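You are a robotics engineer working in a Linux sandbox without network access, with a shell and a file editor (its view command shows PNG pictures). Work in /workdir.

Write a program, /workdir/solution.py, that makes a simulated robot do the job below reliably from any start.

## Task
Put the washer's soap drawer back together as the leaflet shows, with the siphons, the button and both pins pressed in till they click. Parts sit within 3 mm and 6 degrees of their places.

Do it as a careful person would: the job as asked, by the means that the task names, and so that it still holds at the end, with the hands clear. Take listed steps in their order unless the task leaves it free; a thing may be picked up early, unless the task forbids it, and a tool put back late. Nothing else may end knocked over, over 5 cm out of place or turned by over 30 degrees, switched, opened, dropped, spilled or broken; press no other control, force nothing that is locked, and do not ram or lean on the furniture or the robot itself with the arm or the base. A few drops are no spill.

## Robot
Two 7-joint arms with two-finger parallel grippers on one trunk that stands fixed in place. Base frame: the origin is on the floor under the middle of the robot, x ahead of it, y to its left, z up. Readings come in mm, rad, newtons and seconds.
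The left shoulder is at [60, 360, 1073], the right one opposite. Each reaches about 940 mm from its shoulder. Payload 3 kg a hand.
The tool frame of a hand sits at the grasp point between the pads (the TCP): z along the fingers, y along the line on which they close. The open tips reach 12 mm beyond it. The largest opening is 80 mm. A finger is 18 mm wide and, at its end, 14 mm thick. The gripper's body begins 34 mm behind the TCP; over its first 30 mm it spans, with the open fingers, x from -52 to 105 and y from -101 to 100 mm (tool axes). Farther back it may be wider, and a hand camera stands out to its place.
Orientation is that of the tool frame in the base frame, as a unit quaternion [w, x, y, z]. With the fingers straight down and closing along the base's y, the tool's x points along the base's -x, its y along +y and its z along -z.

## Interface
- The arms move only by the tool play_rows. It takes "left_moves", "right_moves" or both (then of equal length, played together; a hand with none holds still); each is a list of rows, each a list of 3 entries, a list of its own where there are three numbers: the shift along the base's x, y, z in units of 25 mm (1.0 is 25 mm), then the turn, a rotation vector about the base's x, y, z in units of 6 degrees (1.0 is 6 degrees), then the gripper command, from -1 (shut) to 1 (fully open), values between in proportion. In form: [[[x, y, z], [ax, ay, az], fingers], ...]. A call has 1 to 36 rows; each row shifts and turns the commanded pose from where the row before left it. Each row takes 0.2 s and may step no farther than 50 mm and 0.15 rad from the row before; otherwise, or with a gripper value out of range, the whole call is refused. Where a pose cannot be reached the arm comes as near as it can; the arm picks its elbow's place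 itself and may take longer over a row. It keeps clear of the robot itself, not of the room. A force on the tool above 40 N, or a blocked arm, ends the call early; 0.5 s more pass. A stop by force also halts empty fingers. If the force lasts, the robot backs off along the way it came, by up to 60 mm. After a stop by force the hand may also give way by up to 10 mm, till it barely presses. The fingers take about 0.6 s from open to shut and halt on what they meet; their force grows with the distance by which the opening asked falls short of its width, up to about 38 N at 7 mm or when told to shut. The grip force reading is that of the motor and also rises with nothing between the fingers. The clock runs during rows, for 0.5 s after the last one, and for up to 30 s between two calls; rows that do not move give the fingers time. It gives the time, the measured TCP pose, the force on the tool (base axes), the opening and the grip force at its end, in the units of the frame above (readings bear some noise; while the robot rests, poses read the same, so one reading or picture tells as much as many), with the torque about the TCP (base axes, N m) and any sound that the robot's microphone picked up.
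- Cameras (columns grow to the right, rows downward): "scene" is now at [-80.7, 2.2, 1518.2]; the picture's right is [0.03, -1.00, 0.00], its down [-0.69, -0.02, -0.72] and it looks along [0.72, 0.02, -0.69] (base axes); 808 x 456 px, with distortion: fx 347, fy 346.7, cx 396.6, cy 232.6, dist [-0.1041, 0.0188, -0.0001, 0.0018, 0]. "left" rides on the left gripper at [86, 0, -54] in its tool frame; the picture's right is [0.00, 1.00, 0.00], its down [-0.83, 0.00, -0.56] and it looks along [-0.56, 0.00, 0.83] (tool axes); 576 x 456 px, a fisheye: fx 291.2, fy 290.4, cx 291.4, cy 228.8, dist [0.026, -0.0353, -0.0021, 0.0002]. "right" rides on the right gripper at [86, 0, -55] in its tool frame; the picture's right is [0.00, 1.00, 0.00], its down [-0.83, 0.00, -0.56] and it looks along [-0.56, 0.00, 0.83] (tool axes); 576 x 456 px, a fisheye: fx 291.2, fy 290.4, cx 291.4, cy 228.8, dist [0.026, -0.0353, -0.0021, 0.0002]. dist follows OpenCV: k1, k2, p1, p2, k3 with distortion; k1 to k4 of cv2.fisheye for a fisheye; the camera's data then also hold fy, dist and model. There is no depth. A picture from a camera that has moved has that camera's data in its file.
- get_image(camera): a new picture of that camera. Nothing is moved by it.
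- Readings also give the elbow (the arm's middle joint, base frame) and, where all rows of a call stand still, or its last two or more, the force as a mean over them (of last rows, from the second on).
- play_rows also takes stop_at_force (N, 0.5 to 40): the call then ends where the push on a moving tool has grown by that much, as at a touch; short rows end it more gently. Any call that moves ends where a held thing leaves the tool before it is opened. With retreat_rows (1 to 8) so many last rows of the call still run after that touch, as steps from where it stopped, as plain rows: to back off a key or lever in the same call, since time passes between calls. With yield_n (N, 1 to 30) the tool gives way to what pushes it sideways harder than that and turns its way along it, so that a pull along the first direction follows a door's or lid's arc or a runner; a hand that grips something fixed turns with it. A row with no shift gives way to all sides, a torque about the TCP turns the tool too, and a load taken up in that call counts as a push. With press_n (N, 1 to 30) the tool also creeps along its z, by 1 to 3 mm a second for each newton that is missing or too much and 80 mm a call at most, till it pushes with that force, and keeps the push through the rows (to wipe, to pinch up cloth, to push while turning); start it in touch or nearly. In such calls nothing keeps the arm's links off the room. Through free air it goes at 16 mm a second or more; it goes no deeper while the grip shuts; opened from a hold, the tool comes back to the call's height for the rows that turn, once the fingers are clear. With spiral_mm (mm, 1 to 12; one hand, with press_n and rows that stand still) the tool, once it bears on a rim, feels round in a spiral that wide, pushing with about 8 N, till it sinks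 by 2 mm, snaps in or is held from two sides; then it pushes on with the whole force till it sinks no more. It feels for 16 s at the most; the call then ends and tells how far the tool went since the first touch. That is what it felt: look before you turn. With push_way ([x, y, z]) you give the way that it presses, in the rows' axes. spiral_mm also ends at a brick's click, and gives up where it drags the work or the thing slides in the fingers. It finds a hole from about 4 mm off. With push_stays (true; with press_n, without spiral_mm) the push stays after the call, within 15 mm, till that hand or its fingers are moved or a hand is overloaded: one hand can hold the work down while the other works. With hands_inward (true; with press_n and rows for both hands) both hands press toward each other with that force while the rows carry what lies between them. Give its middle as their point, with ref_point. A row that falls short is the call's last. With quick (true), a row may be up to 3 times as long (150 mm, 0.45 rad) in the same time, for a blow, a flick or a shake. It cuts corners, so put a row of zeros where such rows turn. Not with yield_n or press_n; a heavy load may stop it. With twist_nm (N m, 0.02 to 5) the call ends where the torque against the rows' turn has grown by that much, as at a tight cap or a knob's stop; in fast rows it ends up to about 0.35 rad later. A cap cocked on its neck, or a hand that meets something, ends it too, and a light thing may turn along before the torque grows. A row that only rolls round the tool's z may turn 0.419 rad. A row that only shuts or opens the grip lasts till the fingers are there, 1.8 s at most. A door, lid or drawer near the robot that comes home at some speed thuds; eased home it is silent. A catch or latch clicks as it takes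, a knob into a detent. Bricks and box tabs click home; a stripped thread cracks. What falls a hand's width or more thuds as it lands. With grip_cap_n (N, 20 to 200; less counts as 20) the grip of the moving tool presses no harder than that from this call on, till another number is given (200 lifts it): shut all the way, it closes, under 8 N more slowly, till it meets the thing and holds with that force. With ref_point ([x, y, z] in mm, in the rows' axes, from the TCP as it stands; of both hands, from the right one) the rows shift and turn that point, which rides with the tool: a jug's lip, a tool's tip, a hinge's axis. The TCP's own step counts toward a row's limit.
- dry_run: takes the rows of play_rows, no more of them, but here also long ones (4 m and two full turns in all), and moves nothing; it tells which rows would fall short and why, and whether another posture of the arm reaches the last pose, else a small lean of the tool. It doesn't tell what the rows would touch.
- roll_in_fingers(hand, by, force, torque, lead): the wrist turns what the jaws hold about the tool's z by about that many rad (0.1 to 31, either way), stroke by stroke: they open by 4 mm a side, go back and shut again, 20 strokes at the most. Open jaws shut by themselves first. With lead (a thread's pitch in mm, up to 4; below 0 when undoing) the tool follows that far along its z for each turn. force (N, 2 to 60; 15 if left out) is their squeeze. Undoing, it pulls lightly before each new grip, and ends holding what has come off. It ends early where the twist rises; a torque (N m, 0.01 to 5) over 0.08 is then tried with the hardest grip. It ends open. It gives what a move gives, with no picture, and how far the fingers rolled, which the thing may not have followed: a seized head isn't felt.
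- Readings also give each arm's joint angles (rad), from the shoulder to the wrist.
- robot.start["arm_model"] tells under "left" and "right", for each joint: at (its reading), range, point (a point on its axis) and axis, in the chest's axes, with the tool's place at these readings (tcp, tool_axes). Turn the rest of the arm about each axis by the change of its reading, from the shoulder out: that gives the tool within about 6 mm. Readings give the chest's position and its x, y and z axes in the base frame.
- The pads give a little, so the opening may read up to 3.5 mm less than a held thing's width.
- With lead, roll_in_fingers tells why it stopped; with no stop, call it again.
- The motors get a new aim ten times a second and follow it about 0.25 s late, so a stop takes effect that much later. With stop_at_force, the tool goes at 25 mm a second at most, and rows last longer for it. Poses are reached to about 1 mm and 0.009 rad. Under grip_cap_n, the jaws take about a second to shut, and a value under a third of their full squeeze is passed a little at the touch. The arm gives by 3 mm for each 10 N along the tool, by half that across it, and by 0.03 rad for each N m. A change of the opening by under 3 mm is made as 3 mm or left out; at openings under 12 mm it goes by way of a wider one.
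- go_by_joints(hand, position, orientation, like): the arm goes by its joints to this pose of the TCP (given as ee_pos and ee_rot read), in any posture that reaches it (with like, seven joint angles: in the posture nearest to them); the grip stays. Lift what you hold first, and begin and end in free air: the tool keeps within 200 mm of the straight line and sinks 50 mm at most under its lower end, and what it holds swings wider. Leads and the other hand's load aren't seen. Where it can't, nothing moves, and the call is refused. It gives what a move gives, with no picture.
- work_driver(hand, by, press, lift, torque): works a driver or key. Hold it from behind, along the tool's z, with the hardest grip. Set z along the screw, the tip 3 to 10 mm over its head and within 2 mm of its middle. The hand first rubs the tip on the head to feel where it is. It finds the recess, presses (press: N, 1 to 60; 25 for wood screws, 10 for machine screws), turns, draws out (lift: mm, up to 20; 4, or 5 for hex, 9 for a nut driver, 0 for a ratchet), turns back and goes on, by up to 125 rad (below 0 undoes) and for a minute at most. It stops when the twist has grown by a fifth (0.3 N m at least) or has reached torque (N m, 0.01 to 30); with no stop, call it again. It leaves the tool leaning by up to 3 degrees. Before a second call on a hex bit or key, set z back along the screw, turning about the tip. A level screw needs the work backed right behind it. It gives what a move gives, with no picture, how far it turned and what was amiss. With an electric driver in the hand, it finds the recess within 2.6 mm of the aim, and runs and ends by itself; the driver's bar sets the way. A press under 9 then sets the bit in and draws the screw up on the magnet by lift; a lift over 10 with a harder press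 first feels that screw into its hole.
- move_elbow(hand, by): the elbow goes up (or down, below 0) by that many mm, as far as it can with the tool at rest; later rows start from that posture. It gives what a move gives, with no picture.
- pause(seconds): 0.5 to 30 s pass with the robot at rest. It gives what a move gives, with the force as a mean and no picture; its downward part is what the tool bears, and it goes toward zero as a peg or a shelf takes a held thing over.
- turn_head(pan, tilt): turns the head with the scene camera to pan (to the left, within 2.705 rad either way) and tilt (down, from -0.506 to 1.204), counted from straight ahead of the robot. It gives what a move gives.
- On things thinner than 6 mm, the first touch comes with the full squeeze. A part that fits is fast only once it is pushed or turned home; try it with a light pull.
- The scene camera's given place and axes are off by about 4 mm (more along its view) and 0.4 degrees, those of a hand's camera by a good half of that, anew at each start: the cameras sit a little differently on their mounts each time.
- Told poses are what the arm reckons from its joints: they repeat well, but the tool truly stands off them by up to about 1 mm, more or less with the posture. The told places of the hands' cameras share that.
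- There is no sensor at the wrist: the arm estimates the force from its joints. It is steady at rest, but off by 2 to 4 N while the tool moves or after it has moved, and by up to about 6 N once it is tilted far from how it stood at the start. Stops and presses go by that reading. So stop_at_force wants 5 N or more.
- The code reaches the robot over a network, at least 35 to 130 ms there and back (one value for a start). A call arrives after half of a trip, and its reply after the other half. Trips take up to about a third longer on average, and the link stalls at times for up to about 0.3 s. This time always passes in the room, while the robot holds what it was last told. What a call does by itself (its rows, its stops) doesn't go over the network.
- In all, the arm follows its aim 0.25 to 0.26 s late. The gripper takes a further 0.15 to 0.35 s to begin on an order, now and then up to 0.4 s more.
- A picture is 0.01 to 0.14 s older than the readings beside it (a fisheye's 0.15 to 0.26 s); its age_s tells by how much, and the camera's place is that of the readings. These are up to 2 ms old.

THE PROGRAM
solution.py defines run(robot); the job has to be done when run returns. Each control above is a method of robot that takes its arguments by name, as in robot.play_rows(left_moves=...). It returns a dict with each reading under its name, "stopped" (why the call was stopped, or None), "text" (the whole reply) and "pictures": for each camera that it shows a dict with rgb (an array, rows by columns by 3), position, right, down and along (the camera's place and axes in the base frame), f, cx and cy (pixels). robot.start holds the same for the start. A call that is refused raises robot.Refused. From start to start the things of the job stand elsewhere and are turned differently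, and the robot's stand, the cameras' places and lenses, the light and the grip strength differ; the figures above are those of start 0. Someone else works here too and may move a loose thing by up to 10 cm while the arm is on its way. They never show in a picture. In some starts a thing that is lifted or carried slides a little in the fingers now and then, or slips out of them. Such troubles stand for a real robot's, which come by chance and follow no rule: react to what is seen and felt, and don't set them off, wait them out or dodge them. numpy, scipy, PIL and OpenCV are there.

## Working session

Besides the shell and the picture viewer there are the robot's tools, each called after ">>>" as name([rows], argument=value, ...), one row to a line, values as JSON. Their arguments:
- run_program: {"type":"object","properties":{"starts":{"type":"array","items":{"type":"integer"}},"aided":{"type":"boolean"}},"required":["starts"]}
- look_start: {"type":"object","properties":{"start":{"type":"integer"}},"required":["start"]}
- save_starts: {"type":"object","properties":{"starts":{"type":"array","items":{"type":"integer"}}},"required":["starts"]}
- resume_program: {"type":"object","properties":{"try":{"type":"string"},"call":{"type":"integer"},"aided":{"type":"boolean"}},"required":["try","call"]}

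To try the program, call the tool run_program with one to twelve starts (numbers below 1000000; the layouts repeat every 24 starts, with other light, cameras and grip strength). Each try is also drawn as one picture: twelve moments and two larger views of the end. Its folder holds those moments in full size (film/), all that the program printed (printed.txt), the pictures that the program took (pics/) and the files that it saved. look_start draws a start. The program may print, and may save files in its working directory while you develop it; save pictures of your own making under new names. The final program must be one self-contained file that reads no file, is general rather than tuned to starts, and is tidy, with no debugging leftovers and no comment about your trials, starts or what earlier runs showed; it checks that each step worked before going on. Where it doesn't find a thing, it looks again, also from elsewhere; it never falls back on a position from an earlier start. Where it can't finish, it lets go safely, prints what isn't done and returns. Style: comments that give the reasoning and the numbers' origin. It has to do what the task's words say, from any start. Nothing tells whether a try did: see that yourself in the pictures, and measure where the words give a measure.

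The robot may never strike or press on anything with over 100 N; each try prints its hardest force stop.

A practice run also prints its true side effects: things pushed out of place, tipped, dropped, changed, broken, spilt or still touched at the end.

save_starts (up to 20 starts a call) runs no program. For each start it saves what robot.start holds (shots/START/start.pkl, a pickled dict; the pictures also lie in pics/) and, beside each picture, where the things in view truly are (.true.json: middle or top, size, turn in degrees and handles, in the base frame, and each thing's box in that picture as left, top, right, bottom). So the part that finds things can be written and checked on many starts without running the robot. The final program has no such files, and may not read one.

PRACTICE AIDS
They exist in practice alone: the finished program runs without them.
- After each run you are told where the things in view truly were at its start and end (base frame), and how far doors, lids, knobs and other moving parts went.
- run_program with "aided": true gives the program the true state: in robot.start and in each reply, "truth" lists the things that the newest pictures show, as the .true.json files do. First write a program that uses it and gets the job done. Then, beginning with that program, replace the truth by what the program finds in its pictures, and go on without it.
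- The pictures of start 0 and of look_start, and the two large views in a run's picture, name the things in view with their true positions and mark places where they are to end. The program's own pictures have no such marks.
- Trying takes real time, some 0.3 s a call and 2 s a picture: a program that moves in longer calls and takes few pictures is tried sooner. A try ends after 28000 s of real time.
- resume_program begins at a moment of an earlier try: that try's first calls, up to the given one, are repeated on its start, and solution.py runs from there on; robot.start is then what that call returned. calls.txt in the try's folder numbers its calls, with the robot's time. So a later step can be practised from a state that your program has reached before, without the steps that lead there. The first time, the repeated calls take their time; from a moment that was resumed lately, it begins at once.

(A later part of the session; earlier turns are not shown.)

```bash
cd /workdir && cat src/c_view.py dev.py t1.py
```

```text
# ------------------------------------------------------------------ pictures

def ramp(v, zero, one):
    return np.clip((v - zero) / (one - zero), 0, 1)


class View:
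    """One picture with its camera. tint is the camera's colour of a neutral thing, as
    (log R/G, log B/G); mount is how the camera truly sits against its told pose."""

    def __init__(self, picture, tint, mount=None, tool=None, opening=80.):
        self.picture, self.tint, self.tool, self.opening = picture, tint, tool, opening
        axes = np.array([picture[k] for k in ('right', 'down', 'along')], float).T
        self.told = shift(*picture['position'])
        self.told[:3, :3] = Rotation.from_matrix(axes).as_matrix()
        self.pose = self.told if mount is None else self.told @ mount
        self.rgb = cv2.GaussianBlur(np.asarray(picture['rgb'], np.float32), (0, 0), .6)
        self.size = np.array(self.rgb.shape[1::-1])
        self.maps = {}

    @property
    def eye(self):
        return self.pose[:3, 3]

    def project(self, points, pose=None):
        pose = self.pose if pose is None else pose
        c = (points - pose[:3, 3]) @ pose[:3, :3]
        p, k = self.picture, self.picture['dist']
        if p['model'] == 'fisheye':
            r = np.hypot(c[..., 0], c[..., 1])
            t = np.minimum(np.arctan2(r, c[..., 2]), 1.45)
            s = t * np.polyval([k[3], k[2], k[1], k[0], 1], t * t) / np.maximum(r, 1e-9)
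            x, y = s * c[..., 0], s * c[..., 1]
        else:
            x, y = np.moveaxis(np.clip(c[..., :2] / np.maximum(c[..., 2:], 1e-3), -1.8, 1.8), -1, 0)
            r2 = x * x + y * y
            s = np.polyval([k[4], k[1], k[0], 1], r2)
            x, y = (x * s + 2 * k[2] * x * y + k[3] * (r2 + 2 * x * x),
                    y * s + 2 * k[3] * x * y + k[2] * (r2 + 2 * y * y))
        return np.stack([p['cx'] + p['f'] * x, p['cy'] + p['fy'] * y], -1)

    def on_level(self, pixels, z):
        """Where the rays of these pixels meet the level z."""
        p = self.picture
        K = np.array([[p['f'], 0, p['cx']], [0, p['fy'], p['cy']], [0, 0, 1.]])
        undistort = cv2.fisheye.undistortPoints if p['model'] == 'fisheye' else cv2.undistortPoints
        flat = undistort(np.reshape(pixels, (-1, 1, 2)).astype(float), K, np.array(p['dist'], float))[:, 0]
        rays = np.c_[flat, np.ones(len(flat))] @ self.pose[:3, :3].T
        return self.eye + rays * ((z - self.eye[2]) / np.minimum(rays[:, 2], -1e-3))[:, None]

    def inside(self, pixels, border=6):
        """True for pixels in the frame and, for a fisheye, in its lit circle (1.02 f wide)."""
        p = self.picture
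        ok = ((pixels > border) & (pixels < self.size - border)).all(-1)
        if p['model'] == 'fisheye':
            ok &= np.hypot(pixels[..., 0] - p['cx'], pixels[..., 1] - p['cy']) < 1.02 * p['f'] - border
        return ok

    def sample(self, image, pixels):
        u = pixels.astype(np.float32)
        return cv2.remap(image, u[..., 0], u[..., 1], cv2.INTER_LINEAR, borderMode=cv2.BORDER_REPLICATE)

    def tones(self):
        """Log brightness over the bench's, and the tint-free chroma log R/G and log B/G."""
        if 'tones' not in self.maps:
            log = np.log(self.rgb + 4)
            a, b = log[..., 0] - log[..., 1] - self.tint[0], log[..., 2] - log[..., 1] - self.tint[1]
            light = log.mean(-1)
            bench = np.hypot(a - BENCH_CHROMA[0], b - BENCH_CHROMA[1]) < .06
            level = np.median(light[bench]) if bench.mean() > .03 else np.median(light) - .3
            self.maps['tones'] = light - level, a, b
        return self.maps['tones']

    def colour(self, name):
        """How much each pixel looks like this colour, 0 to 1. The limits lie between the
        chromas measured on the parts, in sun and shade, and that of the bench."""
        if name not in self.maps:
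            light, a, b = self.tones()
            neutral = ramp(np.hypot(a, b), .17, .08)
            self.maps[name] = {
                'white': lambda: ramp(light, -.6, 1.2),
                'pale': lambda: neutral * ramp(light, .1, .35),
                'grey': lambda: neutral * ramp(light, .5, .3),
                'black': lambda: ramp(light - .9 * (np.minimum(a, .2) + np.minimum(-b, .25)) * -1, -.15, -.55),
                'yellow': lambda: ramp(b, -.36, -.55) * ramp(a, -.15, -.05) * ramp(a + .25 * b, .14, .06),
                'pink': lambda: ramp(a + 1.2 * b, .08, .25) * ramp(b - .18 * a, -.12, -.04) * ramp(a, .05, .14),
                'red': lambda: ramp(a, .35, .6) * ramp(b - .18 * a, -.04, -.12) * ramp(b, -.5, -.35),
                'teal': lambda: ramp(a, -.1, -.3) * ramp(np.abs(b) + .25 * a, .06, 0),
                'blue': lambda: ramp(b - a, .12, .35) * ramp(b + .25 * a, .02, .08),
                'green': lambda: ramp(a, -.03, -.18) * ramp(b, -.12, -.28),
                'wood': lambda: ramp(b, -.17, -.23) * ramp(b, -.6, -.45) * ramp(a, .03, .08) * ramp(light, -.05, .2),
            }[name]().astype(np.float32)
        return self.maps[name]


BENCH_CHROMA = np.array([.14, -.18])


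def hidden(eye, points, T, boxes, grow=0.):
    """True for points that the boxes at the pose T hide from the eye."""
    back = inverse(T)
    start = apply(back, eye)
    way = apply(back, points) - start
    way[np.abs(way) < 1e-9] = 1e-9
    t = (boxes + [-grow, grow] - start[:, None])[None] / way[:, None, :, None]
    near, far = t.min(-1).max(-1), t.max(-1).min(-1)
    return ((near < far) & (near < 1) & (far > 0)).any(1)


def along_loop(loop, step):
    """Points at even steps along a closed polygon, each with its direction. The first 0.6 mm
    of a side after a sharp corner are left out, since blur rounds the corner."""
    sides = np.roll(loop, -1, 0) - loop
    lengths = np.linalg.norm(sides, axis=1)
    ways, ends = unit(sides), np.cumsum(lengths)
    s = np.arange(step / 2, ends[-1], step)
    i = np.searchsorted(ends, s)
    left, gone = ends[i] - s, s - ends[i] + lengths[i]
    sharp = dot(ways, np.roll(ways, 1, 0)) < .5
    keep = ~(sharp[i] & (gone < .6) | np.roll(sharp, -1)[i] & (left < .6))
    return (loop[i] + gone[:, None] * ways[i])[keep], ways[i][keep]


def edge_points(shape, eye, step):
    """Points on the shape's visible edges, in its own frame, and for each a direction that
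    leads out of the shape, square to the edge and to the line of sight."""
    loops, walls = [], []
    for piece in shape.pieces:
        rays = unit(piece - eye)
        ahead = unit(rays.mean(0))
        u = unit(np.cross(ahead, np.eye(3)[np.argmin(np.abs(ahead))]))
        flat = rays @ np.array([u, np.cross(ahead, u)]).T / np.maximum(rays @ ahead, .02)[:, None]
        order = cv2.convexHull(flat.astype(np.float32), returnPoints=False)[:, 0]
        loops.append(piece[order])
        walls.append(unit(np.cross(np.roll(rays[order], -1, 0), rays[order])))
    points, outward = [], []
    for i, loop in enumerate(loops):
        p, way = along_loop(loop, step)
        out = unit(np.cross(way, p - eye))
        probe = p + .8 * out - eye
        free = np.ones(len(p), bool)
        for j, wall in enumerate(walls):
            if j != i:
                free &= (probe @ wall.T).max(1) > 0
        points.append(p[free])
        outward.append(out[free])
    for rim in shape.rims:
        p, way = along_loop(rim, min(step, np.linalg.norm(np.ptp(rim, axis=0)) / 5))
        free = (eye[2] > p[:, 2] + 10) & ~hidden(eye, p + .3 * Z, np.eye(4), shape.boxes)
        points.append(p[free])
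        outward.append(unit(np.cross(p - eye, way))[free])
    return np.vstack(points), np.vstack(outward)


def find_edges(view, colour, pixels, normals, reach):
    """For each pixel the signed distance along its normal to the best colour step within
    reach that has the colour on its inner side, and how clear that step is (0 for none)."""
    s = np.arange(-np.ceil(reach) - 3, np.ceil(reach) + 3.1, .5)
    across = normals[:, ::-1] * [1, -1]
    lines = [pixels[:, None] + s[:, None] * normals[:, None] + t * across[:, None] for t in (-1, 0, 1)]
    rgb = sum(view.sample(view.rgb, u) for u in lines) / 3
    like = sum(view.sample(view.colour(colour), u) for u in lines) / 3
    n = len(s)
    at = lambda a, k: a[:, 6 + k:n - 6 + k]
    slope = [np.linalg.norm(at(rgb, k + 1) - at(rgb, k - 1), axis=-1) for k in (-1, 0, 1)]
    contrast = np.maximum(at(like, -3), at(like, -5)) - (at(like, 3) + at(like, 5)) / 2
    if colour == 'white':
        contrast = 6 * (at(like, -2) - at(like, 2))
    peak = (slope[1] >= slope[0]) & (slope[1] > slope[2])
    clear = peak * ramp(contrast, .1, .5) * ramp(slope[1], 3, 12)
    best = np.argmax(clear * np.minimum(slope[1], 40) ** .5 * np.exp(-(s[6:-6] / reach) ** 2), 1)
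    lo, mid, hi = (g[np.arange(len(best)), best] for g in slope)
    fine = np.clip(.25 * (hi - lo) / np.maximum(2 * mid - lo - hi, 1e-6), -.25, .25)
    return s[6:-6][best] + fine, clear[np.arange(len(best)), best]


def visible_edges(view, shape, T, others):
    """Edge points of a shape at T that neither the hand nor the others (boxes, pose) hide:
    the points (own frame), their pixels, their normals in the picture and pixels per mm."""
    eye = apply(inverse(T), view.eye)
    step = np.clip(np.linalg.norm(eye - shape.middle) / 90, 1, 3) * (1.5 if shape.radius > 80 else 1)
    points, outward = edge_points(shape, eye, step)
    world = apply(T, points)
    pixels = view.project(world)
    ok = view.inside(pixels)
    if view.tool is not None:
        ok &= ~hidden(view.eye, world, view.tool, hand_boxes(view.opening)[:8], 1.5)
    for boxes, pose in others:
        ok[ok] = ~hidden(view.eye, world[ok], pose, boxes, 1.)
    points, outward, pixels = points[ok], outward[ok], pixels[ok]
    way = view.project(apply(T, points + .2 * unit(np.cross(outward, points - eye)))) - pixels
    normals = unit(way[:, ::-1] * [1, -1])
    scale = dot(view.project(apply(T, points + .2 * outward)) - pixels, normals) / .2
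    return points, pixels, normals * np.sign(scale)[:, None], np.abs(scale)


class Fit:
    """pose: the result; share: the part of the visible edge that was found where it should
    be; count: how many edge points were visible; sigma: the uncertainty left, as in free."""

    def __init__(self, pose, share, count, sigma, mount):
        self.pose, self.share, self.count, self.sigma, self.mount = pose, share, count, sigma, mount


ON_BENCH = (30, 30, 0, 0, 0, 30)


def fit(views, shape, T, others=(), free=ON_BENCH, frame=None, reach=6., mount_free=(0,) * 6):
    """Move a shape till its edges lie on those in the views. free is how far each of the six
    ways of nudge may be off (0 holds it), in the frame given, by default the base's axes at
    the shape's origin. mount_free does the same for the mount of the one camera used.
    reach is how far off the edges may be at first, in mm."""
    frame = shift(*T[:3, 3]) if frame is None else frame
    local = inverse(frame) @ T
    prior = np.r_[free, mount_free, .25].astype(float)   # last: blur grows a shape by some 0.25 px
    used = np.flatnonzero(prior)
    x, share, count, sigma = np.zeros(13), 0., 0, prior.copy()
    place = lambda v: frame @ nudge(v[:6]) @ local
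    for mm in [reach * .6 ** k for k in range(8) if reach * .6 ** k > 1.] + [1., .7, .5]:
        rows, misses, weights, spreads = [], [], [], []
        for view in views:
            view.pose, rest = view.pose @ nudge(x[6:12]), view.pose
            points, pixels, normals, scale = visible_edges(view, shape, place(x), others)
            view.pose = rest
            if len(points) < 4:
                continue
            px = np.clip(mm * np.median(scale), 1.5, 25)
            miss, clear = find_edges(view, shape.colour, pixels, normals, 1.3 * px)
            J = np.zeros((len(points), 13))
            J[:, 12] = 1
            for k in used[:-1]:
                v = x + .05 * np.eye(13)[k]
                J[:, k] = dot(view.project(apply(place(v), points), rest @ nudge(v[6:12])) - pixels, normals) / .05
            rows.append(J[:, used])
            misses.append(miss - x[12])
            weights.append(clear)
            spreads.append(np.full(len(miss), .4 * px))
        if not rows:
            return Fit(T, 0., 0, prior[:6], np.eye(4))
        J, miss, clear, spread = (np.concatenate(a) for a in (rows, misses, weights, spreads))
        move = np.zeros(len(used))
        for _ in range(4):   # Cauchy weights; neighbouring points err alike, hence the 0.3
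            w = .3 * clear / (1 + ((miss - J @ move) / spread) ** 2) / spread ** 2
            H = J.T @ (J * w[:, None]) + np.diag(prior[used] ** -2)
            move = np.linalg.solve(H, J.T @ (w * miss) - x[used] / prior[used] ** 2)
        x[used] += move
        sigma[used] = np.sqrt(np.diag(np.linalg.inv(H)))
        share, count = np.mean((clear > .2) & (np.abs(miss - J @ move) < 2 * spread)), len(miss)
    return Fit(place(x), share, count, sigma[:6], nudge(x[6:12]))


import pickle,glob,json,os,sys,time
for f in sorted(glob.glob('/workdir/src/*.py')): exec(compile(open(f).read(),f,'exec'))
np.set_printoptions(precision=2,suppress=True,linewidth=170)
def qpose(p,q):
    T=shift(*p); T[:3,:3]=Rotation.from_quat([*q[1:],q[0]]).as_matrix(); return T
def ldview(f,h,tint=(0.01,0.0),mount=None):
    p,r=pickle.load(open(f,'rb'))
    return View(p,np.array(tint),mount,qpose(r[h+'_ee_pos'],r[h+'_ee_rot']),r[h+'_opening'])
def draw(view,items,sc=3,others=(),pad=25,label='',crop=True,mount=None):
    im=cv2.resize(np.ascontiguousarray(view.picture['rgb'][:,:,::-1]),None,fx=sc,fy=sc,interpolation=cv2.INTER_CUBIC); allp=[]
    for shape,T in items:
        pts,px,n,s=visible_edges(view,shape,T,others)
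        if len(px)<1: continue
        m,c=find_edges(view,shape.colour,px,n,2.); allp.append(px)
        for u,mm,cc in zip(px,m,c):
            cv2.circle(im,tuple(np.round((u+.5)*sc-.5).astype(int)),1,(0,255,0) if cc>.2 and abs(mm)<1.2 else (0,0,255),-1)
    if allp and crop:
        a=np.vstack(allp); lo=np.maximum((a.min(0)-pad)*sc,0).astype(int); hi=((a.max(0)+pad)*sc).astype(int); im=im[lo[1]:hi[1],lo[0]:hi[0]]
    im=im[::-1,::-1].copy(); cv2.putText(im,label,(4,14),0,.5,(0,255,255),1); return im
def tile(ims,cols,out,maxw=1900):
    H=max(i.shape[0] for i in ims); W=max(i.shape[1] for i in ims)
    ims=[cv2.copyMakeBorder(i,0,H-i.shape[0],0,W-i.shape[1],0) for i in ims]
    while len(ims)%cols: ims.append(ims[0]*0)
    o=np.vstack([np.hstack(ims[i:i+cols]) for i in range(0,len(ims),cols)])
    if o.shape[1]>maxw: o=cv2.resize(o,None,fx=maxw/o.shape[1],fy=maxw/o.shape[1],interpolation=cv2.INTER_AREA)
    cv2.imwrite(out,o)
def at(x,y,yaw,z=740): return shift(x,y,z)@turn(Z,yaw)
from dev import *
D='runs/007_start15/'
V=[ldview(D+f'body{i}.pkl','left') for i in range(4)]+[ldview(D+f'tongue{i}.pkl','left') for i in range(3)]+[ldview(D+f'block{i}.pkl','left') for i in (1,4,5)]
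T=at(728,112,106)@shift(-3.5)
for v in V:
    t=time.time();f=fit([v],BODY,T); print(offset(inverse(T)@f.pose),round(f.share,2),f.count,f.sigma,round(time.time()-t,2))
f=fit(V[:7],BODY,T,mount_free=(2,2,2,.3,.3,.3)); print('mount',offset(f.mount),offset(inverse(T)@f.pose),f.share)
for v in V: v.pose=v.told@f.mount
for v in V:
    g=fit([v],BODY,f.pose,reach=2); g6=fit([v],BODY,f.pose,reach=2,free=(5,5,5,2,2,2)); print(offset(inverse(f.pose)@g.pose),round(g.share,2),offset(inverse(f.pose)@g6.pose),round(g6.share,2))
pickle.dump((f.mount,f.pose),open('tmp/m15l.pkl','wb'))
tile([draw(v,[(BODY,f.pose)],2) for v in V[:2]],2,'tmp/a.png')
```

```bash
cd /workdir && cat base.py ex4.py truths.py rect.py vw.py crop.py
```

```text
import numpy as np, cv2, pickle
from scipy.spatial.transform import Rotation as Rot
np.set_printoptions(precision=2,suppress=True,linewidth=170)
def q2R(q): return Rot.from_quat([q[1],q[2],q[3],q[0]]).as_matrix()
def R2q(R):
    q=Rot.from_matrix(R).as_quat(); return [q[3],q[0],q[1],q[2]]
def Rz(a): return Rot.from_euler('z',a,degrees=True).as_matrix()
def Ry(a): return Rot.from_euler('y',a,degrees=True).as_matrix()
def Rx(a): return Rot.from_euler('x',a,degrees=True).as_matrix()
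def unit(v): return v/np.maximum(np.linalg.norm(v,axis=-1,keepdims=True),1e-9)
def dot(a,b): return (a*b).sum(-1)
DOWN=np.diag([-1.,1,-1])
CAM_P=np.array([86.,0,-54.5]); CAM_A=np.array([-.5624,0,.8269])
SH={'left':np.array([60.,360,1073]),'right':np.array([60.,-360,1073])}
L1,L2=np.hypot(316,82.5),np.hypot(384,82.5); A1,A2=np.arctan2(82.5,316),np.arctan2(82.5,384)
def ik(h,p,R,psi=0.):
    p=np.asarray(p,float).reshape(-1,3); R=np.asarray(R).reshape(-1,3,3)
    z=R[:,:,2]; v=p-207*z-SH[h]; r=unit(v-dot(v,z)[:,None]*z)
    for _ in range(6):
        w=v-88*r; d=np.linalg.norm(w,axis=1); a=w/d[:,None]; dc=np.clip(d,150,L1+L2-.01)
        up=unit(np.array([0,0,1.])-a[:,2:]*a); up=up*np.cos(psi)+np.cross(a,up)*np.sin(psi)
        b1=np.arccos((L1**2+dc**2-L2**2)/(2*L1*dc)); b2=np.arccos((L2**2+dc**2-L1**2)/(2*L2*dc))
        f=a*np.cos(b2+A2)[:,None]-up*np.sin(b2+A2)[:,None]
        r=unit(r+2*unit(f-dot(f,z)[:,None]*z))
    y4=np.cross(up,a); y6=np.cross(r,z)
    q5=np.arctan2(dot(np.cross(y4,y6),f),dot(y4,y6)); q6=np.arctan2(dot(f,r),dot(f,z))
    q7=np.arctan2(dot(np.cross(y6,R[:,:,1]),z),dot(y6,R[:,:,1]))
    s=1 if h=='right' else -1
    q7=(s*q7+np.pi+.785)%(2*np.pi)-np.pi-.785
    return d,s*q5,q6,q7
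def interp(p0,R0,p1,R1,turns=0,step=45,ang=.14):
    ax=np.cross(R0[:,2],R1[:,2]); sw=unit(ax)*np.arctan2(np.linalg.norm(ax),R0[:,2]@R1[:,2])
    M=(Rot.from_rotvec(sw).as_matrix()@R0).T@R1; tw=np.arctan2(M[1,0],M[0,0])+2*np.pi*turns
    n=int(max(1,np.ceil(np.linalg.norm(p1-p0)/step),np.ceil(np.hypot(np.linalg.norm(sw),tw)/ang)))
    s=np.linspace(0,1,n+1)[:,None]
    return p0+s*(p1-p0),Rot.from_rotvec(s*sw).as_matrix()@R0@Rot.from_rotvec(s*[0,0,tw]).as_matrix()
class Bot:
    def __init__(s,robot):
        s.r=robot; s.last=robot.start; s.g={'left':1,'right':1}; s.n=0
    def pose(s,h): return np.array(s.last[h+'_ee_pos']),q2R(s.last[h+'_ee_rot'])
    def call(s,name,**k):
        r=getattr(s.r,name)(**k); s.last={**s.last,**r}; return r
    def rows(s,h,p,R,step=45,ang=.14):
        p0,R0=s.pose(h); p=np.array(p,float)
        best=None
        for t in (0,-1,1):
            P,Rs=interp(p0,R0,p,R,t,step,ang); q7=np.unwrap(ik(h,P,Rs)[3]); q7+=s.last[h+'_joint angles'][6]-q7[0]
            bad=max(0,q7[1:].max()-2.07,-3.64-q7[1:].min())
            if best is None or bad<best[0]-.05: best=(bad,P,Rs)
        _,P,Rs=best
        W=Rot.from_matrix(Rs[1:]@Rs[:-1].transpose(0,2,1)).as_rotvec()
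        return [[list(d/25),list(w/np.radians(6)),s.g[h]] for d,w in zip(np.diff(P,axis=0),W)]
    def move(s,h,p,R,step=45,ang=.14,tail=0,**k):
        rows=s.rows(h,p,R,step,ang)+[[[0,0,0],[0,0,0],s.g[h]]]*tail
        for i in range(0,len(rows),36):
            r=s.call('play_rows',**{h+'_moves':rows[i:i+36]},**k)
        p1,R1=s.pose(h); e=np.degrees(Rot.from_matrix(R1@R.T).as_rotvec())
        if np.linalg.norm(p1-p)>3 or np.linalg.norm(e)>2 or r['stopped']:
            print('move',h,np.round(p,1),'err',p1-p,e,r['stopped'],'t',r['t'],s.last[h+'_joint angles'],np.ravel(ik(h,p1,R1)),s.extra(r))
        return r
    def extra(s,r):
        return [l for l in r['text'].split('\n') if not l.startswith(('t:','left_','right_','chest','head','left joints','right joints'))]
    def grip(s,h,mm,n=2,**k):
        s.g[h]=float(np.clip(mm/40-1,-1,1))
        return s.call('play_rows',**{h+'_moves':[[[0,0,0],[0,0,0],s.g[h]]]*n},**k)
    def shot(s,cam,name):
        r=s.r.get_image(camera=cam); p=r['pictures'][cam]
        pickle.dump((p,{k:v for k,v in s.last.items() if k not in('pictures','arm_model')}),open(name+'.pkl','wb'))
        cv2.imwrite(name+'.png',p['rgb'][:,:,::-1]); return p
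    def views(s,h,name,tgt,lst,safe=900):
        for i,(dist,az,el) in enumerate(lst):
            R=Rz(az)@Ry(-(55.78-el))@DOWN
            p=np.array(tgt)-dist*(R@CAM_A)-R@CAM_P
            if s.pose(h)[0][2]<safe-5: s.move(h,[*s.pose(h)[0][:2],safe],s.pose(h)[1])
            if p[2]<safe-5: s.move(h,[p[0],p[1],safe],R)
            s.move(h,p,R,tail=2)
            s.shot(h,f'{name}{i}')
def truths(robot):
    T={}
    for t in robot.start['truth']: T.setdefault(t['name'],t)
    return T
def run(robot):
    b=Bot(robot); T=truths(robot); c=lambda n: np.array(T[n]['centre'])
    b.move('right',[450,-450,1050],DOWN)
    h='left'
    b.move(h,[650,200,900],Rz(20)@DOWN)
    p0,R0=b.pose(h); acc=np.zeros(3)
    for d in [(0,0,0),(0,0,0),(.5,0,0),(.5,0,0),(.5,0,0),(0,.5,0),(0,.5,0),(0,-.5,0),(0,-.5,0),(0,0,-1),(0,0,-1),(0,0,-10),(0,0,-10),(0,0,0),(0,0,22),(-1.5,0,0),(0,0,0),(20,20,0),(-20,-20,0),(0,0,0)]:
        acc+=d
        r=b.call('play_rows',left_moves=[[list(np.array(d)/25),[0,0,0],1]]); p,R=b.pose(h)
        print(d,'off',p-p0-acc,np.degrees(Rot.from_matrix(R@R0.T).as_rotvec()),r['left_wrist_force'])
    for k in range(2):
        r=b.call('play_rows',left_moves=[[[0,0,-.4],[0,0,0],1]]*3,stop_at_force=6); p,R=b.pose(h);acc+=(0,0,-30)
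        print('off',p-p0-acc,np.degrees(Rot.from_matrix(R@R0.T).as_rotvec()),r['left_wrist_force'],r['stopped'])
        r=b.call('play_rows',left_moves=[[[0,0,.4],[0,0,0],1]]*3); p,R=b.pose(h);acc+=(0,0,30)
        print('off',p-p0-acc,np.degrees(Rot.from_matrix(R@R0.T).as_rotvec()),r['left_wrist_force'],r['stopped'])
    # body
    B=Rz(106); o=np.array([728,112,740.])-3.5*B[:,0]
    R=Rz(106-180)@DOWN; g=o+B@[4,39,44]
    b.move(h,g+[0,0,80],R); b.move(h,g,R,stop_at_force=10); r=b.grip(h,0,4); print('grip',r['left_opening'],r['left_finger_force'],r['left_wrist_force'])
    b.move(h,g+[0,0,35],R,step=10,tail=3); r=b.last;print('lift',r['left_opening'],r['left_wrist_force'],r['left_ft_torque']); b.shot(h,'lift')
    R2=Rz(-45)@R; g2=g+[-70,-10,0]
    b.move(h,g2+[0,0,35],R2,step=10,ang=.05); b.move(h,g2,R2,stop_at_force=8); b.grip(h,80,3); b.move(h,g2+[0,0,90],R2);b.shot(h,'put')
    b.move(h,[450,350,1000],DOWN)
    # pin: head towards az=-32
    h='right'; u=Rz(-33)[:,0]; R=Rz(-33)@DOWN; g=np.array([484,-172,753.5])-8.5*u
    b.grip(h,24,1); b.move(h,g+[0,0,100],R); b.move(h,g+[0,0,25],R); b.shot(h,'pre'); b.move(h,g,R,stop_at_force=8); r=b.grip(h,0,4); print('pin',r['right_opening'],r['right_finger_force'],r['right_wrist_force'],b.pose(h)[0])
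    b.move(h,g+[0,0,100],R); b.shot(h,'held'); print(b.last['right_opening'])
    # hand-over: pin axis along y, head to the left, both tools 45 deg down
    RA=Rz(90)@Ry(-45)@DOWN; H=np.array([520,0,900.]); b.move('right',H,RA); print(b.last['right_joint angles'])
    pa,RA=b.pose('right'); head=-RA[:,0]; seat=pa+RA@[-11,0,5.5]
    zB=-head; xB=RA[:,2]; RB=np.array([xB,np.cross(zB,xB),zB]).T
    b.grip('left',30,1)
    b.move('left',seat+head*70,RB); print(b.last['left_joint angles']); b.shot('left','ho0');b.shot('right','ho0r'); b.shot('scene','ho0s')
    for d in (40,25,18,14):
        r=b.move('left',seat+head*d,RB,stop_at_force=8); print(d,b.pose('left')[0]-seat-head*d,b.extra(r))
    b.shot('left','ho1'); b.shot('right','ho1r')
    r=b.grip('left',0,4); print('B',r['left_opening'],r['left_wrist_force'],b.extra(r)); r=b.grip('right',30,3); print(r['left_opening'],b.extra(r))
    b.move('left',seat+head*50,RB); b.shot('left','ho2'); b.shot('right','ho2r'); print(b.last['left_opening'])
import json,glob
def truth(s):
    d={}
    for c in ['scene','left','right']:
        j=json.load(open(f'/workdir/shots/{s}/pics/000_{c}.true.json'))
        for t in j['things']:
            d[(t['name'],tuple(t['centre']))]=t
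    return list(d.values())
if __name__=='__main__':
    by={}
    for s in range(24):
        for t in truth(s):
            by.setdefault(t['name'],[]).append((s,t))
    for n,l in by.items():
        print(n,set(tuple(t['size']) for s,t in l))
        print('  ',' '.join(f"{s}:({t['centre'][0]:.0f},{t['centre'][1]:.0f},{t['centre'][2]:.0f}|{t['yaw']:.0f},{t['tilt']})" for s,t in l))
import numpy as np,cv2,pickle
exec(open('/workdir/base.py').read())
def project(p,X):
    R=np.array([p['right'],p['down'],p['along']]); c=(X-p['position'])@R.T
    k=p['dist']
    if p['model']=='fisheye':
        r=np.hypot(c[...,0],c[...,1]); t=np.arctan2(r,c[...,2]); t2=t*t
        s=t*(1+t2*(k[0]+t2*(k[1]+t2*(k[2]+t2*k[3]))))/np.maximum(r,1e-9)
        return np.stack([p['cx']+p['f']*s*c[...,0],p['cy']+p['fy']*s*c[...,1]],-1)
    x,y=c[...,0]/c[...,2],c[...,1]/c[...,2]; r2=x*x+y*y; s=1+r2*(k[0]+r2*(k[1]+r2*k[4]))
    return np.stack([p['cx']+p['f']*(x*s+2*k[2]*x*y+k[3]*(r2+2*x*x)),p['cy']+p['fy']*(y*s+k[2]*(r2+2*y*y)+2*k[3]*x*y)],-1)
def load(f): return pickle.load(open(f,'rb'))[0]
def rect(p,o,ex,ey,ur,vr,sc=6,grid=10,gain=1,label=''):
    u=np.arange(ur[0]*sc,ur[1]*sc)/sc; v=np.arange(vr[1]*sc,vr[0]*sc,-1)/sc
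    X=np.array(o)+u[None,:,None]*np.array(ex)+v[:,None,None]*np.array(ey)
    m=project(p,X).astype(np.float32)
    im=cv2.remap(p['rgb'][:,:,::-1].copy(),m[...,0],m[...,1],cv2.INTER_CUBIC)
    im=np.clip(im*float(gain),0,255).astype(np.uint8); ov=im.copy()
    if grid:
        for a in range(int(np.ceil(ur[0]/grid))*grid,int(ur[1]),grid):
            x=int(round((a-ur[0])*sc)); cv2.line(ov,(x,0),(x,len(v)),(0,255,255) if a%50 else (0,0,255),1); cv2.putText(im,str(a),(x+1,10),0,.35,(255,255,0),1);cv2.putText(ov,str(a),(x+1,10),0,.35,(255,255,0),1)
        for a in range(int(np.ceil(vr[0]/grid))*grid,int(vr[1]),grid):
            y=int(round((vr[1]-a)*sc)); cv2.line(ov,(0,y),(len(u),y),(0,255,255) if a%50 else (0,0,255),1); cv2.putText(im,str(a),(1,y-1),0,.35,(255,255,0),1);cv2.putText(ov,str(a),(1,y-1),0,.35,(255,255,0),1)
    im=cv2.addWeighted(im,.65,ov,.35,0); cv2.putText(im,label,(30,30),0,.6,(0,255,0),2)
    return im
def tile(ims,cols,out):
    H=max(i.shape[0] for i in ims); W=max(i.shape[1] for i in ims)
    ims=[cv2.copyMakeBorder(i,0,H-i.shape[0],0,W-i.shape[1],0) for i in ims]
    while len(ims)%cols: ims.append(ims[0]*0)
    cv2.imwrite(out,np.vstack([np.hstack(ims[i:i+cols]) for i in range(0,len(ims),cols)]))
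import sys,cv2,numpy as np
# vw.py out scale rot files...
out=sys.argv[1]; sc=float(sys.argv[2]); rot=int(sys.argv[3]); cols=int(sys.argv[4]); ims=[]
for f in sys.argv[5:]:
    im=cv2.imread(f)
    if rot: im=im[::-1,::-1]
    im=cv2.resize(im,None,fx=sc,fy=sc,interpolation=cv2.INTER_CUBIC)
    cv2.putText(im,f.split('/')[-1],(5,18),0,0.6,(0,255,255),2)
    ims.append(im)
H=max(i.shape[0] for i in ims); W=max(i.shape[1] for i in ims)
ims=[cv2.copyMakeBorder(i,0,H-i.shape[0],0,W-i.shape[1],0) for i in ims]
while len(ims)%cols: ims.append(ims[0]*0)
cv2.imwrite(out,np.vstack([np.hstack(ims[i:i+cols]) for i in range(0,len(ims),cols)]))
import sys,cv2,numpy as np
# crop.py out scale w h cols files... (centre crop, turned upright)
out=sys.argv[1]; sc=float(sys.argv[2]); w=int(sys.argv[3]); h=int(sys.argv[4]); cols=int(sys.argv[5]); ims=[]
for f in sys.argv[6:]:
    im=cv2.imread(f)[::-1,::-1]; H,W=im.shape[:2]
    im=im[(H-h)//2:(H+h)//2,(W-w)//2:(W+w)//2]
    im=cv2.resize(im,None,fx=sc,fy=sc,interpolation=cv2.INTER_CUBIC)
    cv2.putText(im,f.split('/')[-1],(5,18),0,0.6,(0,255,255),2); ims.append(im)
while len(ims)%cols: ims.append(ims[0]*0)
cv2.imwrite(out,np.vstack([np.hstack(ims[i:i+cols]) for i in range(0,len(ims),cols)]))
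```

View /workdir/tmp/a.png

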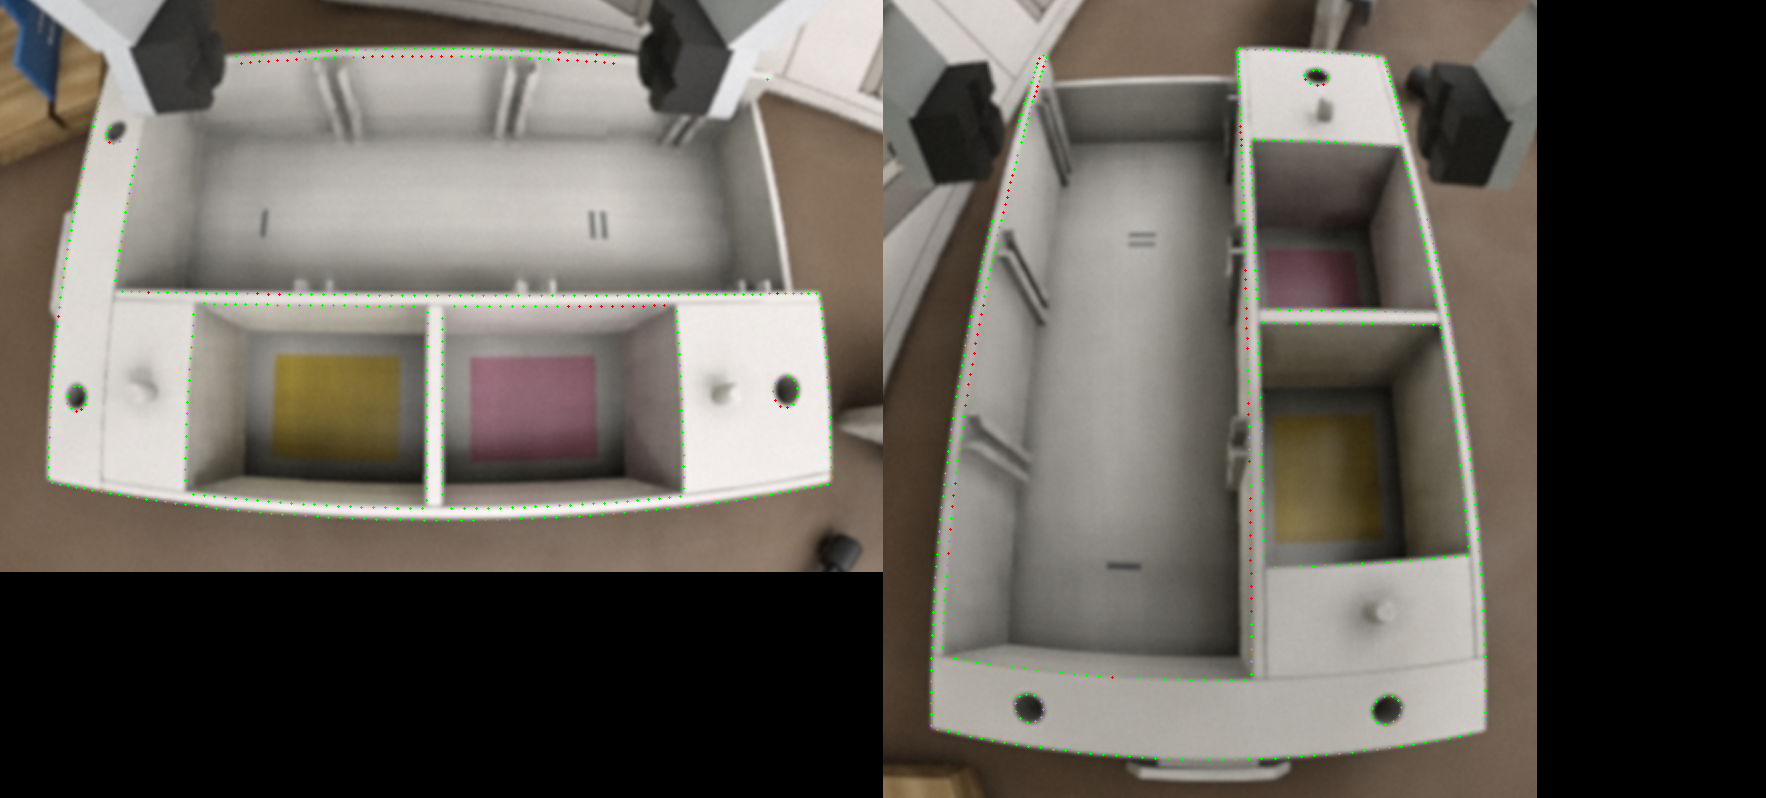

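View /workdir/start0/pics/000_scene.png

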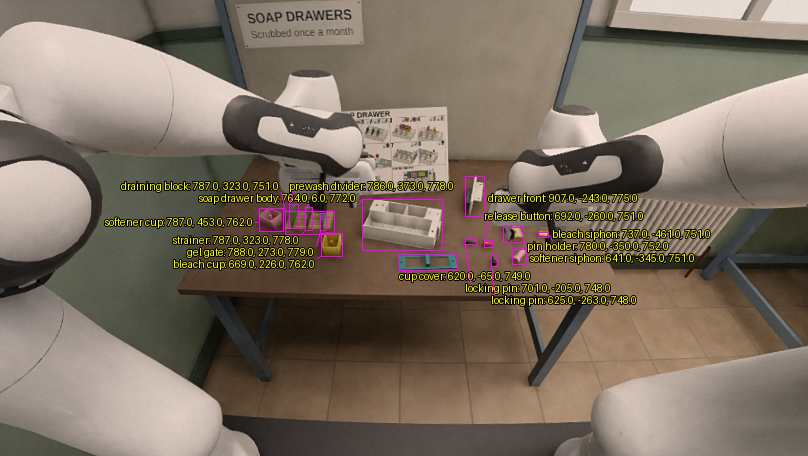

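```bash
cd /workdir && python truths.py; ls runs/* | head -150
```

```text
soap drawer body {(237.0, 136.0, 64.0)}
   0:(764,6,772|-104,0) 1:(759,49,772|-68,0) 2:(721,29,772|83,0) 3:(660,189,772|82,0) 4:(793,140,772|93,0) 5:(774,-3,772|4,0) 6:(600,19,772|24,0) 7:(805,-85,772|82,0) 8:(594,128,772|-174,0) 9:(703,-70,772|11,0) 10:(790,26,772|-84,0) 11:(588,143,772|79,0) 12:(797,30,772|138,0) 13:(793,130,772|59,0) 14:(524,65,772|26,0) 15:(728,112,772|106,0) 16:(780,63,772|-156,0) 17:(738,53,772|-11,0) 18:(730,-14,772|-105,0) 19:(788,115,772|106,0) 20:(675,107,772|81,0) 21:(619,-55,772|-70,0) 22:(616,128,772|-86,0) 23:(706,-24,772|-83,0)
strainer {(3.0, 74.0, 64.0)}
   0:(787,323,778|-89,0) 1:(858,300,778|-91,0) 2:(628,300,778|-88,0) 3:(638,425,778|-91,0) 4:(694,366,778|-87,0) 5:(761,206,778|-51,0) 6:(679,295,778|-101,0) 7:(782,188,778|-111,0) 8:(724,355,778|-87,0) 9:(726,332,778|-80,0) 10:(819,292,778|-72,0) 11:(660,384,778|-69,0) 12:(735,294,778|-113,0) 13:(793,375,778|-90,0) 14:(708,343,778|-105,0) 15:(766,354,778|-59,0) 16:(610,415,778|-86,0) 17:(810,254,778|-67,0) 18:(781,293,778|-114,0) 19:(724,346,778|-90,0) 20:(667,338,778|-96,0) 21:(671,201,778|-86,0) 22:(631,369,778|-79,0) 23:(663,295,778|-67,0)
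gel gate {(3.0, 74.0, 66.0)}
   0:(788,273,779|-89,0) 1:(858,250,779|-91,0) 2:(629,250,779|-88,0) 3:(637,375,779|-91,0) 4:(697,316,779|-87,0) 5:(793,167,779|-51,0) 6:(669,246,779|-101,0) 7:(764,141,779|-111,0) 8:(726,305,779|-87,0) 9:(734,283,779|-80,0) 10:(835,245,779|-72,0) 11:(678,337,779|-69,0) 12:(716,248,779|-113,0) 13:(793,325,779|-90,0) 14:(695,295,779|-105,0) 15:(792,311,779|-59,0) 16:(613,365,779|-86,0) 17:(829,208,779|-67,0) 18:(760,248,779|-114,0) 19:(724,296,779|-90,0) 20:(662,288,779|-96,0) 21:(675,151,779|-86,0) 22:(641,320,779|-79,0) 23:(683,249,779|-67,0)
prewash divider {(3.0, 74.0, 65.0)}
   0:(786,373,778|-89,0) 1:(859,350,778|-91,0) 2:(626,350,778|-88,0) 3:(639,475,778|-91,0) 4:(691,416,778|-87,0) 5:(730,245,778|-51,0) 6:(689,344,778|-101,0) 7:(800,235,778|-111,0) 8:(722,405,778|-87,0) 9:(717,381,778|-80,0) 10:(804,340,778|-72,0) 11:(642,430,778|-69,0) 12:(755,341,778|-113,0) 13:(793,425,778|-90,0) 14:(721,391,778|-105,0) 15:(741,397,778|-59,0) 16:(607,465,778|-86,0) 17:(790,300,778|-67,0) 18:(802,339,778|-114,0) 19:(724,396,778|-90,0) 20:(673,387,778|-96,0) 21:(668,251,778|-86,0) 22:(621,418,778|-79,0) 23:(644,341,778|-67,0)
softener cup {(62.0, 50.0, 44.0)}
   0:(787,453,762|60,0) 1:(681,255,762|111,0) 2:(529,431,762|-171,0) 3:(547,591,762|140,0) 4:(628,511,762|-159,0) 5:(579,252,762|-82,0) 6:(530,364,762|156,0) 7:(632,-55,762|-131,0) 8:(584,319,762|-64,0) 9:(613,470,762|70,0) 10:(537,197,762|6,0) 11:(782,213,762|98,0) 12:(562,383,762|172,0) 13:(891,386,762|100,0) 14:(718,-11,762|122,0) 15:(483,297,762|-119,0) 16:(509,379,762|-98,0) 17:(522,142,762|80,0) 18:(508,128,762|-174,0) 19:(882,344,762|-37,0) 20:(882,318,762|-54,0) 21:(483,158,762|-154,0) 22:(461,504,762|49,0) 23:(849,228,762|-20,0)
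bleach cup {(62.0, 50.0, 44.0)}
   0:(669,226,762|-1,0) 1:(586,440,762|-25,0) 2:(418,239,762|-157,0) 3:(502,344,762|4,0) 4:(549,430,762|-177,0) 5:(688,419,762|8,0) 6:(455,227,762|46,0) 7:(594,231,762|31,0) 8:(491,420,762|-94,0) 9:(534,369,762|91,0) 10:(496,46,762|-123,0) 11:(642,559,762|-89,0) 12:(592,150,762|109,0) 13:(685,469,762|142,0) 14:(482,376,762|-117,0) 15:(507,482,762|77,0) 16:(688,578,762|17,0) 17:(676,347,762|-88,0) 18:(587,268,762|-120,0) 19:(591,386,762|-129,0) 20:(629,498,762|130,0) 21:(491,326,762|144,0) 22:(804,431,762|-147,0) 23:(544,36,762|14,0)
cup cover {(172.0, 54.0, 18.0)}
   0:(620,-65,749|-87,0) 1:(572,81,749|106,0) 2:(431,-117,749|62,0) 3:(498,196,749|-78,0) 4:(628,-25,749|-97,0) 5:(557,83,749|89,0) 6:(378,-10,749|-67,0) 7:(536,39,749|-98,0) 8:(812,78,749|-110,0) 9:(559,93,749|-161,0) 10:(595,-106,749|36,0) 11:(483,485,749|68,0) 12:(571,-9,749|60,0) 13:(591,190,749|-79,0) 14:(693,-217,749|-11,0) 15:(513,138,749|-93,0) 16:(541,59,749|-52,0) 17:(522,-37,749|-76,0) 18:(505,-132,749|157,0) 19:(610,65,749|-90,0) 20:(491,315,749|69,0) 21:(463,-44,749|-90,0) 22:(446,241,749|-125,0) 23:(508,-107,749|82,0)
drawer front {(50.0, 152.0, 70.0)}
   0:(907,-243,775|77,0) 1:(616,-176,775|130,0) 2:(779,-198,775|178,0) 3:(789,-24,775|178,0) 4:(837,-131,775|-105,0) 5:(564,-254,775|-57,0) 6:(655,-206,775|88,0) 7:(923,-356,775|135,0) 8:(852,-335,775|169,0) 9:(547,-460,775|50,0) 10:(834,-217,775|-179,0) 11:(618,-334,775|98,0) 12:(836,-205,775|-170,0) 13:(733,-71,775|-94,0) 14:(410,-149,775|1,0) 15:(725,-137,775|176,0) 16:(570,-160,775|10,0) 17:(838,-165,775|2,0) 18:(842,-308,775|94,0) 19:(637,-162,775|118,0) 20:(592,-145,775|-45,0) 21:(782,-90,775|172,0) 22:(440,59,775|-51,0) 23:(625,-295,775|124,0)
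softener siphon {(23.0, 23.0, 54.0)}
   0:(641,-345,751|-39,87) 1:(580,-339,751|80,87) 2:(510,-379,751|65,87) 3:(506,-5,751|84,87) 4:(709,-188,751|155,87) 5:(603,-467,751|44,87) 6:(474,-156,751|59,87) 7:(573,-323,751|-39,87) 8:(522,-12,751|-85,87) 9:(445,-131,751|-86,87) 10:(737,-319,751|-175,87) 11:(789,-87,751|-106,87) 12:(677,-162,751|109,87) 13:(619,-113,751|109,87) 14:(695,-434,751|179,87) 15:(590,-88,751|112,87) 16:(833,-104,751|75,87) 17:(765,-116,751|-105,87) 18:(509,-266,751|-117,87) 19:(803,-120,751|-156,87) 20:(669,-377,751|41,87) 21:(692,-472,751|41,87) 22:(434,-43,751|169,87) 23:(773,-197,751|64,87)
bleach siphon {(23.0, 23.0, 54.0)}
   0:(737,-461,751|81,87) 1:(781,-185,751|-82,87) 2:(596,-273,751|55,87) 3:(621,10,751|-72,87) 4:(523,-334,751|129,87) 5:(618,-353,751|-2,87) 6:(418,-319,751|-72,87) 7:(645,-470,751|96,87) 8:(697,-71,751|162,87) 9:(656,-203,751|-30,87) 10:(687,-233,751|117,87) 11:(442,167,751|131,87) 12:(741,-186,751|-83,87) 13:(729,-139,751|-1,87) 14:(555,-423,751|-169,87) 15:(520,3,751|141,87) 16:(590,-284,751|165,87) 17:(583,-191,751|110,87) 18:(654,-497,751|26,87) 19:(563,-263,751|24,87) 20:(541,17,751|-72,87) 21:(548,-267,751|-94,87) 22:(509,-319,751|-38,87) 23:(407,-131,750|-152,84)
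release button {(22.0, 22.0, 29.0)}
   0:(692,-260,751|82,92) 1:(844,-140,751|119,92) 2:(438,-300,751|-146,92) 3:(685,-315,751|-24,92) 4:(582,-269,751|-46,92) 5:(836,-194,751|134,92) 6:(686,-124,751|-169,92) 7:(629,-403,751|-130,92) 8:(498,-304,751|-100,92) 9:(846,-281,751|-89,92) 10:(818,-354,751|171,92) 11:(515,-116,751|12,92) 12:(676,-244,751|-141,92) 13:(880,-76,751|-106,92) 14:(856,-284,751|-26,92) 15:(648,-308,751|-32,92) 16:(772,-191,751|70,92) 17:(693,-80,751|-24,92) 18:(653,-216,751|-5,92) 19:(639,-382,751|-109,92) 20:(779,-119,751|72,92) 21:(776,-454,751|0,92) 22:(527,-63,751|174,92) 23:(859,-409,751|106,92)
locking pin {(16.0, 16.0, 33.0)}
   0:(701,-205,748|153,92) 0:(625,-263,748|101,92) 1:(899,-117,748|-68,92) 1:(605,-274,748|89,92) 2:(655,-163,748|-75,92) 2:(541,-157,748|-132,92) 3:(736,-175,748|-104,92) 3:(683,-43,748|-95,92) 4:(715,-31,748|4,92) 4:(900,-215,748|-20,92) 5:(552,-119,748|-108,92) 5:(678,-149,748|-153,92) 6:(770,-246,748|-109,92) 6:(763,-453,748|41,92) 7:(540,-99,748|155,92) 7:(749,-470,748|-173,92) 8:(639,-408,748|-88,92) 8:(618,-161,748|109,92) 9:(760,-210,748|-168,92) 9:(559,-192,748|82,92) 10:(621,-254,748|169,92) 10:(597,-341,748|78,92) 11:(745,-30,748|-102,92) 11:(541,-237,748|149,92) 12:(572,-376,748|-80,92) 12:(543,-310,748|-149,92) 13:(598,19,748|-157,92) 13:(550,-245,748|-163,92) 14:(769,-343,748|-110,92) 14:(549,-98,748|-40,92) 15:(484,-172,748|-114,92) 15:(661,-70,748|-106,92) 16:(762,-111,748|-8,92) 16:(652,-194,748|-91,92) 17:(647,-257,748|-113,92) 17:(823,-472,748|176,92) 18:(727,-355,748|-87,92) 18:(673,-281,748|-118,92) 19:(501,-141,748|-169,92) 19:(827,-189,748|-36,92) 20:(841,-338,748|3,92) 20:(553,-326,748|-179,92) 21:(496,-366,748|-114,92) 21:(718,-225,748|-122,92) 22:(738,5,748|-73,92) 22:(740,-296,748|148,92) 23:(815,-421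,748|-14,92) 23:(489,-248,748|-149,92)
pin holder {(44.0, 136.0, 24.0)}
   0:(780,-350,752|-90,0) 1:(780,-350,752|-90,0) 2:(630,-350,752|-90,0) 3:(680,-250,752|-90,0) 4:(730,-300,752|-90,0) 5:(730,-350,752|-90,0) 6:(580,-400,752|-90,0) 7:(730,-400,752|-90,0) 8:(680,-350,752|-90,0) 9:(680,-350,752|-90,0) 11:(680,-250,752|-90,0) 12:(780,-350,752|-90,0) 13:(780,-250,752|-90,0) 14:(630,-350,752|-90,0) 15:(680,-250,752|-90,0) 16:(730,-250,752|-90,0) 17:(730,-400,752|-90,0) 18:(680,-400,752|-90,0) 19:(730,-300,752|-90,0) 20:(680,-300,752|-90,0) 21:(680,-400,752|-90,0) 22:(630,-250,752|-90,0) 23:(680,-400,752|-90,0)
draining block {(150.0, 90.0, 22.0)}
   0:(787,323,751|-89,0) 1:(858,300,751|-91,0) 2:(628,300,751|-88,0) 3:(638,425,751|-91,0) 4:(694,366,751|-87,0) 5:(761,206,751|-51,0) 6:(679,295,751|-101,0) 7:(782,188,751|-111,0) 8:(724,355,751|-87,0) 9:(726,332,751|-80,0) 10:(819,292,751|-72,0) 11:(660,384,751|-69,0) 12:(735,294,751|-113,0) 13:(793,375,751|-90,0) 14:(708,343,751|-105,0) 15:(766,354,751|-59,0) 16:(610,415,751|-86,0) 17:(810,254,751|-67,0) 18:(781,293,751|-114,0) 19:(724,346,751|-90,0) 20:(667,338,751|-96,0) 21:(671,201,751|-86,0) 22:(631,369,751|-79,0) 23:(663,295,751|-67,0)
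leaflet {(420.0, 193.0, 265.0)}
   3:(955,50,873|-92,0) 6:(853,16,873|-90,0) 15:(959,-3,873|-85,0) 21:(971,98,873|-81,0)
runs/002_start1:
pics

runs/004_start15:
calls.txt
film
film.png
leaf0.pkl
leaf0.png
leaf1.pkl
leaf1.png
leaf2.pkl
leaf2.png
leaf3.pkl
leaf3.png
leaf4.pkl
leaf4.png
leaf5.pkl
leaf5.png
leaf6.pkl
leaf6.png
leaf7.pkl
leaf7.png
leaf_all.pkl
leaf_all.png
pics
printed.txt
solution.py

runs/005_start15:
block0.pkl
block0.png
block1.pkl
block1.png
block2.pkl
block2.png
block3.pkl
block3.png
body0.pkl
body0.png
body1.pkl
body1.png
body2.pkl
body2.png
body3.pkl
body3.png
body4.pkl
body4.png
body5.pkl
body5.png
but0.pkl
but0.png
but1.pkl
but1.png
but2.pkl
but2.png
calls.txt
cover0.pkl
cover0.png
cover1.pkl
cover1.png
cover2.pkl
cover2.png
cupp0.pkl
cupp0.png
cupp1.pkl
cupp1.png
cupp2.pkl
cupp2.png
cupy0.pkl
cupy0.png
cupy1.pkl
cupy1.png
film
film.png
front0.pkl
front0.png
front1.pkl
front1.png
front2.pkl
front2.png
front3.pkl
front3.png
front4.pkl
front4.png
front5.pkl
front5.png
hold0.pkl
hold0.png
hold1.pkl
hold1.png
pics
pin0.pkl
pin0.png
pin1.pkl
pin1.png
pin2.pkl
pin2.png
printed.txt
sip0.pkl
sip0.png
sip1.pkl
sip1.png
sip2.pkl
sip2.png
sip3.pkl
sip3.png
solution.py

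runs/006_start15:
calls.txt
film
film.png
pics
printed.txt
solution.py

runs/007_start15:
block0.pkl
block0.png
block1.pkl
block1.png
block2.pkl
block2.png
block3.pkl
block3.png
block4.pkl
block4.png
block5.pkl
block5.png
body0.pkl
body0.png
body1.pkl
body1.png
body2.pkl
body2.png
body3.pkl
body3.png
but0.pkl
but0.png
but1.pkl
but1.png
but2.pkl
but2.png
calls.txt
cover0.pkl
cover0.png
cover1.pkl
cover1.png
cover2.pkl
```

```bash
cd /workdir && D=runs/007_start15 && python crop.py tmp/a.png 1.6 390 330 3 $D/block0.png $D/block1.png $D/block2.png $D/block3.png $D/block4.png $D/block5.png && python crop.py tmp/b.png 2.4 200 170 4 $D/sip0.png $D/sip1.png $D/sip2.png $D/sip3.png $D/but0.png $D/but1.png $D/but2.png $D/pin0.png $D/pin1.png $D/pin2.png $D/cupp0.png $D/cupy1.png
```

```text
(no output)
```

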